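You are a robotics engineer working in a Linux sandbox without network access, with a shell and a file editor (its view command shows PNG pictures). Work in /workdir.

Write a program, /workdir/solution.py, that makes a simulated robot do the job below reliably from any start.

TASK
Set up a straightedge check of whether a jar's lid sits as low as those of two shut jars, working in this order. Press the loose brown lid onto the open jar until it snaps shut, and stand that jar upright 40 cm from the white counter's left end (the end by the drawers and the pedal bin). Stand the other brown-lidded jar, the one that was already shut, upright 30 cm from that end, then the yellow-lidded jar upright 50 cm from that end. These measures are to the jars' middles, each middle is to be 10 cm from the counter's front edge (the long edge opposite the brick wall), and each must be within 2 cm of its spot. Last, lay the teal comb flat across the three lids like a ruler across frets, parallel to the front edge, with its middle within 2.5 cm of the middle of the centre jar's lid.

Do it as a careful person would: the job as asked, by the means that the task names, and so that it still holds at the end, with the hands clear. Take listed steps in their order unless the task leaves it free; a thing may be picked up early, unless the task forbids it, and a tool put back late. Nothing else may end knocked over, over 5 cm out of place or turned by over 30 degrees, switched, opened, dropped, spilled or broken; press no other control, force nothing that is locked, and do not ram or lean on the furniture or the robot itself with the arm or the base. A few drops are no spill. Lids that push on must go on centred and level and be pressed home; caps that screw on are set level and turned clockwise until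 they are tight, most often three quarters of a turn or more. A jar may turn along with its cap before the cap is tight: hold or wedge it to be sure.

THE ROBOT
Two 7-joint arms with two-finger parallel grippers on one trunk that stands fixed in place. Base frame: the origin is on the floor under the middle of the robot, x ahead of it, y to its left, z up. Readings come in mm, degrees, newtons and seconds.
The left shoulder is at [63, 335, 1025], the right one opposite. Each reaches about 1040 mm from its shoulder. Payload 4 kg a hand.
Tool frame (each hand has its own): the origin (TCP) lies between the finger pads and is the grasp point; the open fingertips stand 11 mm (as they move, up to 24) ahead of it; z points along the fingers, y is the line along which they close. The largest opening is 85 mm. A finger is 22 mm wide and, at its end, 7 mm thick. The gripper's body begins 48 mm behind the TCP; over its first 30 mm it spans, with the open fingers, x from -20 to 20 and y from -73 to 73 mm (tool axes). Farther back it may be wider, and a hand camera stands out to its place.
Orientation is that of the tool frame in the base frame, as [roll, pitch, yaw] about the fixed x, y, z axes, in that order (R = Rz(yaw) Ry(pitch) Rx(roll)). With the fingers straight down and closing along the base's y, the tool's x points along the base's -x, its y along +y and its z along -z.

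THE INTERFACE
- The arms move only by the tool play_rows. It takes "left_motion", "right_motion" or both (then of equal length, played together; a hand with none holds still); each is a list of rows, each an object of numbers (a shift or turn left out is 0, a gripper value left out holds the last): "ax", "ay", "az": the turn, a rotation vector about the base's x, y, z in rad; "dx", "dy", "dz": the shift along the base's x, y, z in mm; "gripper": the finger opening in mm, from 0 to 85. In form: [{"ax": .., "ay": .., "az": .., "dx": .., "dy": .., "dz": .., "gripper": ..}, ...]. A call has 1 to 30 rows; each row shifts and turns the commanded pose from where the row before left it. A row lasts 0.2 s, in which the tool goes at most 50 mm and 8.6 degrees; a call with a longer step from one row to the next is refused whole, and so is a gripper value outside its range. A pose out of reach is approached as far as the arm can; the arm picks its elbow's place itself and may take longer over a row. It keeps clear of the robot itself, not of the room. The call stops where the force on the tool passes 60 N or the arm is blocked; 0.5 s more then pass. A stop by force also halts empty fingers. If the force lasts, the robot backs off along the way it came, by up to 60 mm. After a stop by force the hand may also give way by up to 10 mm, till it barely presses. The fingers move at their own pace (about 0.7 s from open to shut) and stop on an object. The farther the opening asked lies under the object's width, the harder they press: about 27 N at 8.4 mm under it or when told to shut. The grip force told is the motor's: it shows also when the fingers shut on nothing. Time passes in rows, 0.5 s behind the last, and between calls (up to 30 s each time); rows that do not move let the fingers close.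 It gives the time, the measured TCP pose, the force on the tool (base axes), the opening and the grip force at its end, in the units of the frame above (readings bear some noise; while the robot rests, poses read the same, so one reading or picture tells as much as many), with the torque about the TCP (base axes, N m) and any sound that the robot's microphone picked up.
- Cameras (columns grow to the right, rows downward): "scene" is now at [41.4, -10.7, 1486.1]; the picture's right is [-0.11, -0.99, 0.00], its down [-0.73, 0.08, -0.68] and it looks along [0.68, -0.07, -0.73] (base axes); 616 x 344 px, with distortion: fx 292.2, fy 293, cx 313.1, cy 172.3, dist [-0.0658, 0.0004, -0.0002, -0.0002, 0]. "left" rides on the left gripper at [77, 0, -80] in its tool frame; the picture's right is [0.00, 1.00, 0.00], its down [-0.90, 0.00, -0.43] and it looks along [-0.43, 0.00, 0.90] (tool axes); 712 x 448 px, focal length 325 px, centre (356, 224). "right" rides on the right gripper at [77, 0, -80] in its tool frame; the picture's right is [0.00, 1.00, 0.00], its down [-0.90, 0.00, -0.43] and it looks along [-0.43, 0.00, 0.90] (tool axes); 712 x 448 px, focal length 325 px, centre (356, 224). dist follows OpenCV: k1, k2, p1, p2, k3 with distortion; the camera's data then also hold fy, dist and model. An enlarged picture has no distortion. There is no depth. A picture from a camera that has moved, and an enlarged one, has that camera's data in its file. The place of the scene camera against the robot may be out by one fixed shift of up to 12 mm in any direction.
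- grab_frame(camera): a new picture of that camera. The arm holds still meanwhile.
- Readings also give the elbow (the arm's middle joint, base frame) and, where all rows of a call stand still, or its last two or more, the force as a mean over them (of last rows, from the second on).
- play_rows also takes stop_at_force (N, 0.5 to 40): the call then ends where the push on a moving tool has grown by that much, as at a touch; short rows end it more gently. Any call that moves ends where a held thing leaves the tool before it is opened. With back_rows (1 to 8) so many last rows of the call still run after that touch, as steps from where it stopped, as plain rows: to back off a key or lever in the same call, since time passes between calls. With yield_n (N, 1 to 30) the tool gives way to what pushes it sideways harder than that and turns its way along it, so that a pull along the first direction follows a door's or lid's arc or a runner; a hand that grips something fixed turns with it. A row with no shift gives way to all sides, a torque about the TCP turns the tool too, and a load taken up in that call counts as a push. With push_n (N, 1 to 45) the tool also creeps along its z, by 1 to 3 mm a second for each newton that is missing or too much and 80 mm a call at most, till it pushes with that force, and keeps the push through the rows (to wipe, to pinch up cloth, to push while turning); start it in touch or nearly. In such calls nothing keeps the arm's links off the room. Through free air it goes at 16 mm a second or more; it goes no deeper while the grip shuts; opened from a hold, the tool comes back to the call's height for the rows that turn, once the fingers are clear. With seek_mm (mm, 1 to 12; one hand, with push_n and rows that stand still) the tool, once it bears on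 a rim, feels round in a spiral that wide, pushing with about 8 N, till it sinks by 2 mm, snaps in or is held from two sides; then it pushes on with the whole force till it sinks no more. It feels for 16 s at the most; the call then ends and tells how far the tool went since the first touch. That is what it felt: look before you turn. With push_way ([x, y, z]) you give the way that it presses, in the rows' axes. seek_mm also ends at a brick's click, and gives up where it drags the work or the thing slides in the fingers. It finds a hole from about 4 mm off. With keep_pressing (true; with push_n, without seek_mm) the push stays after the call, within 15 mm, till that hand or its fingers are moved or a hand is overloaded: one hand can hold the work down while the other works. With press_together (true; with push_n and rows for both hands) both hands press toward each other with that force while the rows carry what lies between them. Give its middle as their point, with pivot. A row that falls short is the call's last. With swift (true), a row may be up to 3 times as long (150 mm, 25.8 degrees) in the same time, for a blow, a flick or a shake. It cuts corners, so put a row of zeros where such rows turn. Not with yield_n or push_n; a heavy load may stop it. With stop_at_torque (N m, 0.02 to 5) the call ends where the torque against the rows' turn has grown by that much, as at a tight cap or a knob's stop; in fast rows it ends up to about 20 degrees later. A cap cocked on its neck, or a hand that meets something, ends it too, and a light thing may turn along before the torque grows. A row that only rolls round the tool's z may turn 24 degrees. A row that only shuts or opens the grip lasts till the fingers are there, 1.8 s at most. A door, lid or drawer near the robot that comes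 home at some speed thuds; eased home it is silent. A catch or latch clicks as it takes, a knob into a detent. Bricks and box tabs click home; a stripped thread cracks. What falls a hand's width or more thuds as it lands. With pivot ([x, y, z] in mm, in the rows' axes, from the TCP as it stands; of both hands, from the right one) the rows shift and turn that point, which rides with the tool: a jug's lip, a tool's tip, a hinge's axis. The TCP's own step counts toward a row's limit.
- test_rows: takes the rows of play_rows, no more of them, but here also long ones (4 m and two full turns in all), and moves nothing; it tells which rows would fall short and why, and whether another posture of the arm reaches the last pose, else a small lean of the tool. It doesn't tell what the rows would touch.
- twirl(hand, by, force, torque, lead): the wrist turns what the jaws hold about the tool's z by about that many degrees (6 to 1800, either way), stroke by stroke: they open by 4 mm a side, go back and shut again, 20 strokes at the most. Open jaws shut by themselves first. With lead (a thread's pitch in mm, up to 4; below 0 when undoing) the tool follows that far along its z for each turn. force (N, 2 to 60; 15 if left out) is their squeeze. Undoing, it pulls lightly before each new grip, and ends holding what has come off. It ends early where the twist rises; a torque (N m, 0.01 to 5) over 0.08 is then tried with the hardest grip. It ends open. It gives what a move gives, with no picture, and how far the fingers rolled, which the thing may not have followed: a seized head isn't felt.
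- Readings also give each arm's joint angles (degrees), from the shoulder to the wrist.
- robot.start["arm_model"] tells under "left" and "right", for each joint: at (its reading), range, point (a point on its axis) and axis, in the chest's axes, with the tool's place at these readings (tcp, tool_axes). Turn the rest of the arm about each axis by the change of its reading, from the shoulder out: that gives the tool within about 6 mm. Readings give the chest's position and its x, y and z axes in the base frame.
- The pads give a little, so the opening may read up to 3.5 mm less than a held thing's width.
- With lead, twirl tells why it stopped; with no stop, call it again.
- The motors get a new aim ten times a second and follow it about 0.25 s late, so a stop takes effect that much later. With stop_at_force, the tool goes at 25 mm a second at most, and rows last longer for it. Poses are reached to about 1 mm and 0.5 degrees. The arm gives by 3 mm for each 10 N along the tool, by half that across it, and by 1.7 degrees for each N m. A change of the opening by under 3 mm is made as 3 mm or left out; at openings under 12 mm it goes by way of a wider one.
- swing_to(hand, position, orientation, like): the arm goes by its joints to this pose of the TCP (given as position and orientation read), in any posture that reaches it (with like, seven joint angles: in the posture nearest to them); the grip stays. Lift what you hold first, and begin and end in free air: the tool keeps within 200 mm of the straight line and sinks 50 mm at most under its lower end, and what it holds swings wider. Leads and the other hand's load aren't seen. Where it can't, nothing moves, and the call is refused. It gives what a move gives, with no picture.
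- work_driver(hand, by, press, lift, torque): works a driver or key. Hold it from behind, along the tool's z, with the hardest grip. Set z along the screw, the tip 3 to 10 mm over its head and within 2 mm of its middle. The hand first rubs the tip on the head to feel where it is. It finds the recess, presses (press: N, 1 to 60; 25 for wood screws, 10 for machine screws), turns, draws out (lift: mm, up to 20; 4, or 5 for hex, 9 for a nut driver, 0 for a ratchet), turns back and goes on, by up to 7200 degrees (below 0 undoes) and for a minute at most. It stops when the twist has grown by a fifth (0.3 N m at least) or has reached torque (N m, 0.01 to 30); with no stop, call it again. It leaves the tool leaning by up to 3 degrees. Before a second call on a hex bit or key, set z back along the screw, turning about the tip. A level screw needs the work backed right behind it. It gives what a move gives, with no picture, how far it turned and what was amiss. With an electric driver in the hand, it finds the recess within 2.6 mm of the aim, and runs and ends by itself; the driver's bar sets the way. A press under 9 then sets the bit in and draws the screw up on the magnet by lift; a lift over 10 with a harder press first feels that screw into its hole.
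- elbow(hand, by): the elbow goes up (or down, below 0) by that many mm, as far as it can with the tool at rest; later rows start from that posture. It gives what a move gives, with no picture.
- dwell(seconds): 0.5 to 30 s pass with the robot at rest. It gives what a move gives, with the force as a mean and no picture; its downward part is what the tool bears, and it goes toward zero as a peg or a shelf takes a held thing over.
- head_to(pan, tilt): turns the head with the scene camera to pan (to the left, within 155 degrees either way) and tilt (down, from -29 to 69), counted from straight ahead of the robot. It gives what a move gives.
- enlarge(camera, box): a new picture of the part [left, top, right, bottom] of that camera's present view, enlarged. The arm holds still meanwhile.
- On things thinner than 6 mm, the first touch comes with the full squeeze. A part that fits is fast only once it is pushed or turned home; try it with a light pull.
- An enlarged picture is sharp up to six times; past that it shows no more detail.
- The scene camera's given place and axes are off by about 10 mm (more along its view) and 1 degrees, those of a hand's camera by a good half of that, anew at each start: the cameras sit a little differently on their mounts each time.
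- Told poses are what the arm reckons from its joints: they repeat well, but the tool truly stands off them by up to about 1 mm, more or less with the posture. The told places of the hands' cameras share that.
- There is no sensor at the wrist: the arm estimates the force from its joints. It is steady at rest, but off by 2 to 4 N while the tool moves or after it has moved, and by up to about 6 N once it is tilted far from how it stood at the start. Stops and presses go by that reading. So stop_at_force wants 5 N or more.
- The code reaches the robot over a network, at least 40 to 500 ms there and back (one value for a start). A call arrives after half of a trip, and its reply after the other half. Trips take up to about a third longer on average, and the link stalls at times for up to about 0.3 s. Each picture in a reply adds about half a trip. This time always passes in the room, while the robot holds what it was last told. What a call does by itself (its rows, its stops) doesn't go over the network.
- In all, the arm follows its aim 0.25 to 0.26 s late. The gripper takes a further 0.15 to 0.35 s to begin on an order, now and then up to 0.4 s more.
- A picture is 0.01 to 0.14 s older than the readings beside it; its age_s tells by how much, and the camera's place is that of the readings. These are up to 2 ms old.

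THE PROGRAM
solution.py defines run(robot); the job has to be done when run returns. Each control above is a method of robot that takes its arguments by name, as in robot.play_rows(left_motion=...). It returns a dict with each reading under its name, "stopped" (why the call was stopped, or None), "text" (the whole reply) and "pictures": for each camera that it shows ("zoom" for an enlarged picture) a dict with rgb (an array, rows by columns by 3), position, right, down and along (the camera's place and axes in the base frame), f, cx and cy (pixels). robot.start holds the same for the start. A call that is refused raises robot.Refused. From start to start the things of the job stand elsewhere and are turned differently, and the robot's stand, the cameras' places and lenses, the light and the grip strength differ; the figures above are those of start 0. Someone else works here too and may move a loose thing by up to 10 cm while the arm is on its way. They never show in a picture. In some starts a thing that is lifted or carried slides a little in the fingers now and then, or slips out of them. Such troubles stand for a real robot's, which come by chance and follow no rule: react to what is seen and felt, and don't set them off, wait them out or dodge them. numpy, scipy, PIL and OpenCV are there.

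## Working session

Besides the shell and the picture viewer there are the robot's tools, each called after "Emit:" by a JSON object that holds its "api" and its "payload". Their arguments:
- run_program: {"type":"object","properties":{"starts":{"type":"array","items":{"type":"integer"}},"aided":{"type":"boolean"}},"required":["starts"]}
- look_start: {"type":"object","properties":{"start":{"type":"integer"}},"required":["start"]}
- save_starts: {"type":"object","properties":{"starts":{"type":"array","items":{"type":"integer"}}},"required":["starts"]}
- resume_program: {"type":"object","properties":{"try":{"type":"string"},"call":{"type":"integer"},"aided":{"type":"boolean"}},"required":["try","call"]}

Start 0 reads:
t: 0.0
left_position: [349.4, 140.1, 1177.9]
left_orientation: [-180.0, 0.0, -179.9]
left_ft_force: [0.0, 0.0, 0.0]
left_ft_torque: [0.0, 0.0, 0.0]
left_grip_width: 85.3
left_grasp_force: 0.0
left_joint angles: [31.7, 4.8, -1.5, 77.3, 0.2, 97.9, 146.7]
left_elbow: [92.1, 316.1, 1444.2]
right_position: [404.7, -218.6, 1171.7]
right_orientation: [179.9, 0.1, -179.9]
right_ft_force: [0.0, 0.0, 0.0]
right_ft_torque: [0.0, 0.0, 0.0]
right_grip_width: 85.3
right_grasp_force: 0.2
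right_joint angles: [-28.7, 13.9, -62.0, 74.9, 12.4, 98.1, 149.3]
right_elbow: [139.8, -384.1, 1434.9]
chest position: [0.1, -0.1, 1024.8]
chest axes: [[1.0, 0.0004, 0.0], [-0.0004, 1.0, 0.0], [0.0, 0.0, 1.0]]
head pan, tilt: [-6.2, 47.1]
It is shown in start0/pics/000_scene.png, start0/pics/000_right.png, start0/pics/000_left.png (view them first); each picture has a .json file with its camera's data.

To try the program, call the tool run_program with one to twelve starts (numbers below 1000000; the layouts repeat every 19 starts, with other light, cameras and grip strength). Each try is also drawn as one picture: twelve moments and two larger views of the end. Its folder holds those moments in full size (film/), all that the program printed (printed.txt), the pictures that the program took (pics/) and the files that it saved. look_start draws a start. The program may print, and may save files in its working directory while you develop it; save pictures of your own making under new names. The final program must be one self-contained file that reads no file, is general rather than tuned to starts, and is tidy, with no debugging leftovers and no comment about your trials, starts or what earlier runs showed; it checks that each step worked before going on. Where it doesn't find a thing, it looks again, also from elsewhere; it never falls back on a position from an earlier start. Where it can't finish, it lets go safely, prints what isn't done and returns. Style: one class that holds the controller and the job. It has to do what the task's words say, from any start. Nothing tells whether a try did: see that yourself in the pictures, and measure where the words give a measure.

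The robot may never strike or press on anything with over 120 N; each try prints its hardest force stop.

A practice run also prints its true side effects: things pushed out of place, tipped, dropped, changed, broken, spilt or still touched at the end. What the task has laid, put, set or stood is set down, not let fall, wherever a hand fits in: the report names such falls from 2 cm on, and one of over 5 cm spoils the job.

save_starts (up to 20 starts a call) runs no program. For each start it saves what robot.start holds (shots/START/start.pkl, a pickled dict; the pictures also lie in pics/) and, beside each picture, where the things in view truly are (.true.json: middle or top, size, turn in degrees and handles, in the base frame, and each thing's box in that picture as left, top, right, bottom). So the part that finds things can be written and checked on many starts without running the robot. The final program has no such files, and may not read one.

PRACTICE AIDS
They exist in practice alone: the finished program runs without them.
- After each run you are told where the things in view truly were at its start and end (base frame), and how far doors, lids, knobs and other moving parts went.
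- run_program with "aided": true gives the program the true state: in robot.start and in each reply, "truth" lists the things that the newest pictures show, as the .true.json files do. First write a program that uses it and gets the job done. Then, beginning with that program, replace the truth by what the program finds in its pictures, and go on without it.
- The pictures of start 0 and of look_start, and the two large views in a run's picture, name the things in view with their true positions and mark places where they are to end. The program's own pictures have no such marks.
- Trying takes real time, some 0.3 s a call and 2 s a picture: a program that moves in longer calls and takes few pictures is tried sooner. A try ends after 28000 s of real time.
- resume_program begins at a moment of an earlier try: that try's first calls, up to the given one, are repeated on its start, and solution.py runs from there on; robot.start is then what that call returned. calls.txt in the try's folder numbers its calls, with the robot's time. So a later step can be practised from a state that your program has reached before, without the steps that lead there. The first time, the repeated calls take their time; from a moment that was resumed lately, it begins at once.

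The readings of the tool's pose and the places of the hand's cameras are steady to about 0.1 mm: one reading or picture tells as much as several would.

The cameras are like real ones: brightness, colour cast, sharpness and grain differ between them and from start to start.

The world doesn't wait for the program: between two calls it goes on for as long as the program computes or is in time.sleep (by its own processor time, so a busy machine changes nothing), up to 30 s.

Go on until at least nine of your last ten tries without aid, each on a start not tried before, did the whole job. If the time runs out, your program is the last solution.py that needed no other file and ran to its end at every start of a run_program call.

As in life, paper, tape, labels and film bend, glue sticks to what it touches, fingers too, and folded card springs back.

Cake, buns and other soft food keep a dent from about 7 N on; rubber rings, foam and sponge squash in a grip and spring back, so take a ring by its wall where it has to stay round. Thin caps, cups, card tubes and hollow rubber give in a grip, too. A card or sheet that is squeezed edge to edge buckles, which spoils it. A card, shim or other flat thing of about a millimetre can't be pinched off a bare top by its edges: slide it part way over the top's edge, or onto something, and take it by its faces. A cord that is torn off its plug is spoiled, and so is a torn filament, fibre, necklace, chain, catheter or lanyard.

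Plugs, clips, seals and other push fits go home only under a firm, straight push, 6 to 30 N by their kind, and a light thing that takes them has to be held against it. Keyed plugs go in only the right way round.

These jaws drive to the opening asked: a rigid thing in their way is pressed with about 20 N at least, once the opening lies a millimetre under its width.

```bash
cd /workdir; ls -laR . | head -50; cat start0/pics/*.json; nproc; free -g; python3 -c "import cv2, scipy, numpy; print(cv2.__version__, scipy.__version__, numpy.__version__)"
```

```text
.:
total 16
drwxr-xr-x  4 agent agent 4096 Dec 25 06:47 .
drwxr-xr-x 22 root  root  4096 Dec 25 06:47 ..
drwxr-xr-x  2 agent agent 4096 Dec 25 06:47 pics
drwxr-xr-x  3 agent agent 4096 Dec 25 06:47 start0

./pics:
total 8
drwxr-xr-x 2 agent agent 4096 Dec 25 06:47 .
drwxr-xr-x 4 agent agent 4096 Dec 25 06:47 ..

./start0:
total 12
drwxr-xr-x 3 agent agent 4096 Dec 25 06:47 .
drwxr-xr-x 4 agent agent 4096 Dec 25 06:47 ..
drwxr-xr-x 2 agent agent 4096 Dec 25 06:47 pics

./start0/pics:
total 1172
drwxr-xr-x 2 agent agent   4096 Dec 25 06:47 .
drwxr-xr-x 3 agent agent   4096 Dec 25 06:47 ..
-rw-r--r-- 1 agent agent    193 Jan  1  1970 000_left.json
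-rw-r--r-- 1 agent agent 453102 Jan  1  1970 000_left.png
-rw-r--r-- 1 agent agent    194 Jan  1  1970 000_right.json
-rw-r--r-- 1 agent agent 382721 Jan  1  1970 000_right.png
-rw-r--r-- 1 agent agent    276 Jan  1  1970 000_scene.json
-rw-r--r-- 1 agent agent 338291 Jan  1  1970 000_scene.png
{"position": [273.0, 140.0, 1257.6], "right": [-0.0005, 1.0, 0.0003], "down": [0.9022, 0.0004, 0.4314], "along": [0.4314, 0.0005, -0.9022], "f": 324.9, "cx": 356.0, "cy": 224.0, "age_s": 0.115}{"position": [328.4, -218.6, 1250.6], "right": [-0.0003, 1.0, 0.0006], "down": [0.9014, 0.0001, 0.4331], "along": [0.4331, 0.0007, -0.9014], "f": 324.9, "cx": 356.0, "cy": 224.0, "age_s": 0.107}{"position": [41.4, -10.7, 1486.1], "right": [-0.1081, -0.9941, 0.0], "down": [-0.7281, 0.0792, -0.6809], "along": [0.6769, -0.0736, -0.7324], "f": 292.2, "cx": 313.1, "cy": 172.3, "fy": 293.0, "dist": [-0.0658, 0.0004, -0.0002, -0.0002, 0], "model": "radial", "age_s": 0.098}2
               total        used        free      shared  buff/cache   available
Mem:               3           0           3           0           0           3
Swap:              0           0           0
4.12.0 1.16.1 2.3.5
```

View /workdir/start0/pics/000_scene.png

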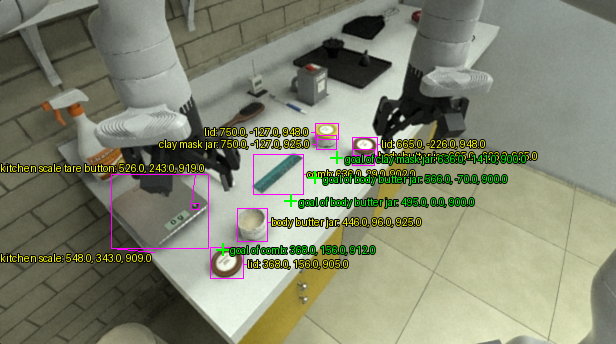

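View /workdir/start0/pics/000_right.png

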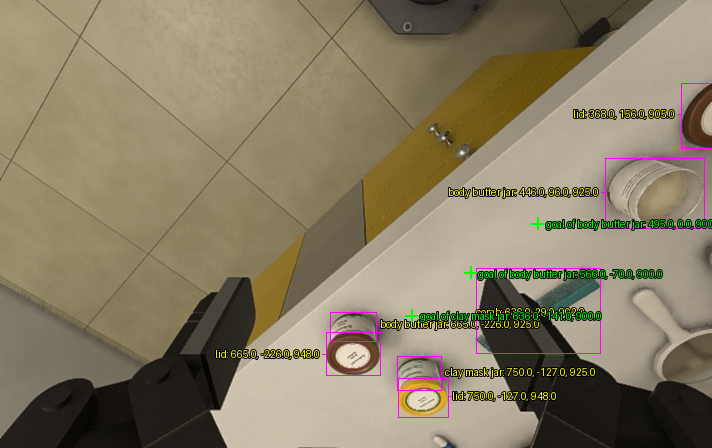

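View /workdir/start0/pics/000_left.png

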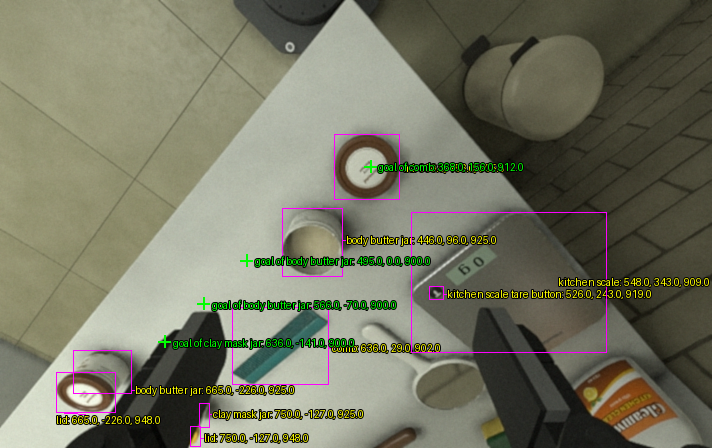

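Emit:
{"api": "save_starts", "payload": {"starts": [0,1,2,3,4,5,6,7,8,9,10,11,12,13,14,15,16,17,18]}}

```text
shots/0: start.pkl, pics/000_scene.true.json, pics/000_right.true.json, pics/000_left.true.json
shots/1: start.pkl, pics/000_scene.true.json, pics/000_right.true.json, pics/000_left.true.json
shots/2: start.pkl, pics/000_scene.true.json, pics/000_right.true.json, pics/000_left.true.json
shots/3: start.pkl, pics/000_scene.true.json, pics/000_right.true.json, pics/000_left.true.json
shots/4: start.pkl, pics/000_scene.true.json, pics/000_right.true.json, pics/000_left.true.json
shots/5: start.pkl, pics/000_scene.true.json, pics/000_right.true.json, pics/000_left.true.json
shots/6: start.pkl, pics/000_scene.true.json, pics/000_right.true.json, pics/000_left.true.json
shots/7: start.pkl, pics/000_scene.true.json, pics/000_right.true.json, pics/000_left.true.json
shots/8: start.pkl, pics/000_scene.true.json, pics/000_right.true.json, pics/000_left.true.json
shots/9: start.pkl, pics/000_scene.true.json, pics/000_right.true.json, pics/000_left.true.json
shots/10: start.pkl, pics/000_scene.true.json, pics/000_right.true.json, pics/000_left.true.json
shots/11: start.pkl, pics/000_scene.true.json, pics/000_right.true.json, pics/000_left.true.json
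shots/12: start.pkl, pics/000_scene.true.json, pics/000_right.true.json, pics/000_left.true.json
shots/13: start.pkl, pics/000_scene.true.json, pics/000_right.true.json, pics/000_left.true.json
shots/14: start.pkl, pics/000_scene.true.json, pics/000_right.true.json, pics/000_left.true.json
shots/15: start.pkl, pics/000_scene.true.json, pics/000_right.true.json, pics/000_left.true.json
shots/16: start.pkl, pics/000_scene.true.json, pics/000_right.true.json, pics/000_left.true.json
shots/17: start.pkl, pics/000_scene.true.json, pics/000_right.true.json, pics/000_left.true.json
shots/18: start.pkl, pics/000_scene.true.json, pics/000_right.true.json, pics/000_left.true.json
```

```bash
cd /workdir; ls -R shots/0; for f in shots/0/pics/*.true.json; do echo $f; cat $f; echo; done; python3 -c "
import pickle
s=pickle.load(open('shots/0/start.pkl','rb'))
for k,v in s.items():
    if k=='pictures':
        for c,p in v.items(): print(c,{a:(b if a!='rgb' else b.shape) for a,b in p.items()})
    else: print(k,':',v)
"
```

```text
shots/0:
pics
start.pkl

shots/0/pics:
000_left.json
000_left.png
000_left.true.json
000_right.json
000_right.png
000_right.true.json
000_scene.json
000_scene.png
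000_scene.true.json
shots/0/pics/000_left.true.json
{"time_s": 0.0, "things": [{"name": "body butter jar", "centre": [446.0, 96.0, 925.0], "size": [64.0, 64.0, 49.0], "yaw": 80.0, "tilt": 0, "foot_top_z": [900.0, 949.0], "box": [282, 208, 342, 276]}, {"name": "counter front strip", "top": [594.0, -56.0, 900.0], "size": [780.0, 230.0], "yaw": -45.0}, {"name": "body butter jar", "centre": [665.0, -226.0, 925.0], "size": [64.0, 64.0, 49.0], "yaw": -45.0, "tilt": 0, "foot_top_z": [900.0, 949.0], "box": [73, 350, 131, 393]}, {"name": "clay mask jar", "centre": [750.0, -127.0, 925.0], "size": [64.0, 64.0, 49.0], "yaw": -45.0, "tilt": 0, "foot_top_z": [900.0, 949.0], "box": [199, 403, 209, 427]}, {"name": "comb", "centre": [636.0, 29.0, 902.0], "size": [175.0, 40.0, 4.0], "yaw": -45.0, "tilt": 0, "foot_top_z": [900.0, 904.0], "box": [232, 307, 328, 384]}, {"name": "lid", "centre": [368.0, 156.0, 905.0], "size": [72.0, 72.0, 10.0], "yaw": -45.0, "tilt": 0, "foot_top_z": [900.0, 909.0], "box": [334, 134, 399, 199]}, {"name": "kitchen scale tare button", "centre": [526.0, 243.0, 919.0], "handles": [[526.0, 243.0, 921.0]], "moves": "slides", "axis": [0.0, 0.0, -1.0], "now": -0.0, "shut_open": [0.0, 2.0], "box": [429, 286, 443, 299]}, {"name": "lid", "centre": [665.0, -226.0, 948.0], "size": [72.0, 72.0, 10.0], "yaw": -45.0, "tilt": 0, "foot_top_z": [943.0, 953.0], "box": [56, 372, 115, 412]}, {"name": "kitchen scale", "centre": [548.0, 343.0, 909.0], "size": [170.0, 220.0, 18.0], "yaw": -45.0, "tilt": 0, "foot_top_z": [900.0, 918.0], "box": [411, 212, 606, 352]}, {"name": "lid", "centre": [750.0, -127.0, 948.0], "size": [72.0, 72.0, 10.0], "yaw": -45.0, "tilt": 0, "foot_top_z": [943.0, 953.0], "box": [190, 426, 200, 446]}]}
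shots/0/pics/000_right.true.json
{"time_s": 0.0, "things": [{"name": "body butter jar", "centre": [446.0, 96.0, 925.0], "size": [64.0, 64.0, 49.0], "yaw": 80.0, "tilt": 0, "foot_top_z": [900.0, 949.0], "box": [605, 158, 704, 228]}, {"name": "counter front strip", "top": [594.0, -56.0, 900.0], "size": [780.0, 230.0], "yaw": -45.0}, {"name": "body butter jar", "centre": [665.0, -226.0, 925.0], "size": [64.0, 64.0, 49.0], "yaw": -45.0, "tilt": 0, "foot_top_z": [900.0, 949.0], "box": [330, 312, 376, 341]}, {"name": "clay mask jar", "centre": [750.0, -127.0, 925.0], "size": [64.0, 64.0, 49.0], "yaw": -45.0, "tilt": 0, "foot_top_z": [900.0, 949.0], "box": [397, 356, 441, 390]}, {"name": "comb", "centre": [636.0, 29.0, 902.0], "size": [175.0, 40.0, 4.0], "yaw": -45.0, "tilt": 0, "foot_top_z": [900.0, 904.0], "box": [476, 268, 600, 353]}, {"name": "lid", "centre": [368.0, 156.0, 905.0], "size": [72.0, 72.0, 10.0], "yaw": -45.0, "tilt": 0, "foot_top_z": [900.0, 909.0], "box": [681, 83, 712, 148]}, {"name": "kitchen scale tare button", "centre": [526.0, 243.0, 919.0], "handles": [[526.0, 243.0, 921.0]], "moves": "slides", "axis": [0.0, 0.0, -1.0], "now": -0.0, "shut_open": [0.0, 2.0]}, {"name": "lid", "centre": [665.0, -226.0, 948.0], "size": [72.0, 72.0, 10.0], "yaw": -45.0, "tilt": 0, "foot_top_z": [943.0, 953.0], "box": [326, 332, 380, 375]}, {"name": "kitchen scale", "centre": [548.0, 343.0, 909.0], "size": [170.0, 220.0, 18.0], "yaw": -45.0, "tilt": 0, "foot_top_z": [900.0, 918.0]}, {"name": "lid", "centre": [750.0, -127.0, 948.0], "size": [72.0, 72.0, 10.0], "yaw": -45.0, "tilt": 0, "foot_top_z": [943.0, 953.0], "box": [398, 378, 448, 417]}]}
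shots/0/pics/000_scene.true.json
{"time_s": 0.0, "things": [{"name": "body butter jar", "centre": [446.0, 96.0, 925.0], "size": [64.0, 64.0, 49.0], "yaw": 80.0, "tilt": 0, "foot_top_z": [900.0, 949.0], "box": [237, 208, 267, 241]}, {"name": "counter front strip", "top": [594.0, -56.0, 900.0], "size": [780.0, 230.0], "yaw": -45.0}, {"name": "body butter jar", "centre": [665.0, -226.0, 925.0], "size": [64.0, 64.0, 49.0], "yaw": -45.0, "tilt": 0, "foot_top_z": [900.0, 949.0], "box": [352, 149, 374, 165]}, {"name": "clay mask jar", "centre": [750.0, -127.0, 925.0], "size": [64.0, 64.0, 49.0], "yaw": -45.0, "tilt": 0, "foot_top_z": [900.0, 949.0], "box": [316, 135, 336, 149]}, {"name": "comb", "centre": [636.0, 29.0, 902.0], "size": [175.0, 40.0, 4.0], "yaw": -45.0, "tilt": 0, "foot_top_z": [900.0, 904.0], "box": [253, 154, 303, 194]}, {"name": "lid", "centre": [368.0, 156.0, 905.0], "size": [72.0, 72.0, 10.0], "yaw": -45.0, "tilt": 0, "foot_top_z": [900.0, 909.0], "box": [210, 247, 243, 278]}, {"name": "kitchen scale tare button", "centre": [526.0, 243.0, 919.0], "handles": [[526.0, 243.0, 921.0]], "moves": "slides", "axis": [0.0, 0.0, -1.0], "now": -0.0, "shut_open": [0.0, 2.0], "box": [191, 203, 199, 209]}, {"name": "lid", "centre": [665.0, -226.0, 948.0], "size": [72.0, 72.0, 10.0], "yaw": -45.0, "tilt": 0, "foot_top_z": [943.0, 953.0], "box": [352, 137, 377, 155]}, {"name": "kitchen scale", "centre": [548.0, 343.0, 909.0], "size": [170.0, 220.0, 18.0], "yaw": -45.0, "tilt": 0, "foot_top_z": [900.0, 918.0], "box": [111, 174, 208, 248]}, {"name": "lid", "centre": [750.0, -127.0, 948.0], "size": [72.0, 72.0, 10.0], "yaw": -45.0, "tilt": 0, "foot_top_z": [943.0, 953.0], "box": [315, 123, 338, 139]}]}
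stopped : None
text : t: 0.0
left_position: [349.4, 140.1, 1177.9]
left_orientation: [-180.0, 0.0, -179.9]
left_ft_force: [0.0, 0.0, 0.0]
left_ft_torque: [0.0, 0.0, 0.0]
left_grip_width: 85.3
left_grasp_force: 0.0
left_joint angles: [31.7, 4.8, -1.5, 77.3, 0.2, 97.9, 146.7]
left_elbow: [92.1, 316.1, 1444.2]
right_position: [404.7, -218.6, 1171.7]
right_orientation: [179.9, 0.1, -179.9]
right_ft_force: [0.0, 0.0, 0.0]
right_ft_torque: [0.0, 0.0, 0.0]
right_grip_width: 85.3
right_grasp_force: 0.2
right_joint angles: [-28.7, 13.9, -62.0, 74.9, 12.4, 98.1, 149.3]
right_elbow: [139.8, -384.1, 1434.9]
chest position: [0.1, -0.1, 1024.8]
chest axes: [[1.0, 0.0004, 0.0], [-0.0004, 1.0, 0.0], [0.0, 0.0, 1.0]]
head pan, tilt: [-6.2, 47.1]
t : 0.0
left_position : [349.4, 140.1, 1177.9]
left_orientation : [-180.0, 0.0, -179.9]
left_ft_force : [0.0, 0.0, 0.0]
left_ft_torque : [0.0, 0.0, 0.0]
left_grip_width : 85.3
left_grasp_force : 0.0
left_joint angles : [31.7, 4.8, -1.5, 77.3, 0.2, 97.9, 146.7]
left_elbow : [92.1, 316.1, 1444.2]
right_position : [404.7, -218.6, 1171.7]
right_orientation : [179.9, 0.1, -179.9]
right_ft_force : [0.0, 0.0, 0.0]
right_ft_torque : [0.0, 0.0, 0.0]
right_grip_width : 85.3
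right_grasp_force : 0.2
right_joint angles : [-28.7, 13.9, -62.0, 74.9, 12.4, 98.1, 149.3]
right_elbow : [139.8, -384.1, 1434.9]
chest position : [0.1, -0.1, 1024.8]
chest axes : [[1.0, 0.0004, 0.0], [-0.0004, 1.0, 0.0], [0.0, 0.0, 1.0]]
head pan, tilt : [-6.2, 47.1]
scene {'position': array([  41.4,  -10.7, 1486.1]), 'right': array([-0.1081, -0.9941,  0.    ]), 'down': array([-0.7281,  0.0792, -0.6809]), 'along': array([ 0.6769, -0.0736, -0.7324]), 'f': 292.2, 'cx': 313.1, 'cy': 172.3, 'fy': 293.0, 'dist': array([-0.0658,  0.0004, -0.0002, -0.0002,  0.    ]), 'model': 'radial', 'age_s': 0.098, 'rgb': (344, 616, 3)}
right {'position': array([ 328.4, -218.6, 1250.6]), 'right': array([-3.e-04,  1.e+00,  6.e-04]), 'down': array([9.014e-01, 1.000e-04, 4.331e-01]), 'along': array([ 4.331e-01,  7.000e-04, -9.014e-01]), 'f': 324.9, 'cx': 356.0, 'cy': 224.0, 'age_s': 0.107, 'rgb': (448, 712, 3)}
left {'position': array([ 273. ,  140. , 1257.6]), 'right': array([-5.e-04,  1.e+00,  3.e-04]), 'down': array([9.022e-01, 4.000e-04, 4.314e-01]), 'along': array([ 4.314e-01,  5.000e-04, -9.022e-01]), 'f': 324.9, 'cx': 356.0, 'cy': 224.0, 'age_s': 0.115, 'rgb': (448, 712, 3)}
arm_model : {'left': {'at': [31.74, 4.77, -1.54, 77.31, 0.18, 97.91, 146.68], 'range': [[-175.0, 175.0], [-126.0, 126.0], [-175.0, 175.0], [2.0, 145.0], [-175.0, 175.0], [-117.0, 117.0], [-175.0, 175.0]], 'point': [[60.0, 330.0, -128.4], [62.8, 334.6, 0.0], [81.1, 330.8, 209.7], [92.4, 316.3, 419.3], [261.6, 197.7, 448.1], [349.2, 140.0, 462.7], [349.2, 140.0, 295.2]], 'axis': [[0.0, 0.0, -1.0], [0.5261, 0.8504, 0.0], [0.0707, -0.0437, 0.9965], [0.5487, 0.836, -0.0022], [0.8282, -0.5432, 0.1378], [0.5484, 0.8362, 0.0009], [0.0006, 0.0007, -1.0]], 'slides': [False, False, False, False, False, False, False], 'tcp': [349.3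, 140.1, 153.2], 'tool_axes': [[-1.0, -0.0012, -0.0006], [-0.0012, 1.0, 0.0007], [0.0006, 0.0007, -1.0]]}, 'right': {'at': [-28.68, 13.95, -61.97, 74.85, 12.43, 98.15, 149.3], 'range': [[-175.0, 175.0], [-126.0, 126.0], [-175.0, 175.0], [2.0, 145.0], [-175.0, 175.0], [-117.0, 117.0], [-175.0, 175.0]], 'point': [[60.0, -330.0, -128.4], [57.4, -334.7, 0.0], [98.8, -364.6, 204.2], [140.0, -383.7, 409.7], [313.9, -273.0, 441.1], [403.9, -219.2, 456.4], [404.2, -218.9, 289.0]], 'axis': [[0.0, 0.0, 1.0], [0.4799, 0.8774, 0.0], [-0.2114, 0.1156, -0.9705], [-0.5261, 0.8234, 0.2127], [-0.8504, -0.506, -0.1443], [-0.5113, 0.8594, -0.0002], [-0.0023, -0.0012, 1.0]], 'slides': [False, False, False, False, False, False, False], 'tcp': [404.5, -218.7, 146.9], 'tool_axes': [[-1.0, -0.0009, -0.0023], [-0.0009, 1.0, 0.0012], [0.0023, 0.0012, -1.0]]}}
```

```bash
cd /workdir; mkdir -p tmp; python3 -c "
import pickle,cv2,numpy as np
ims=[]
for i in range(19):
    s=pickle.load(open(f'shots/{i}/start.pkl','rb'))
    im=s['pictures']['scene']['rgb'][:,:,::-1].copy()
    im=cv2.resize(im,(616,344))
    cv2.putText(im,str(i),(5,25),0,1,(0,0,255),2)
    ims.append(im)
ims.append(ims[0]*0);ims.append(ims[0]*0)
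for k,(a,b) in enumerate([(0,9),(9,21)]):
    rows=[np.hstack(ims[j:j+3]) for j in range(a,b,3)]
    cv2.imwrite(f'tmp/m{k}.png',np.vstack(rows))
"
```

```text
(no output)
```

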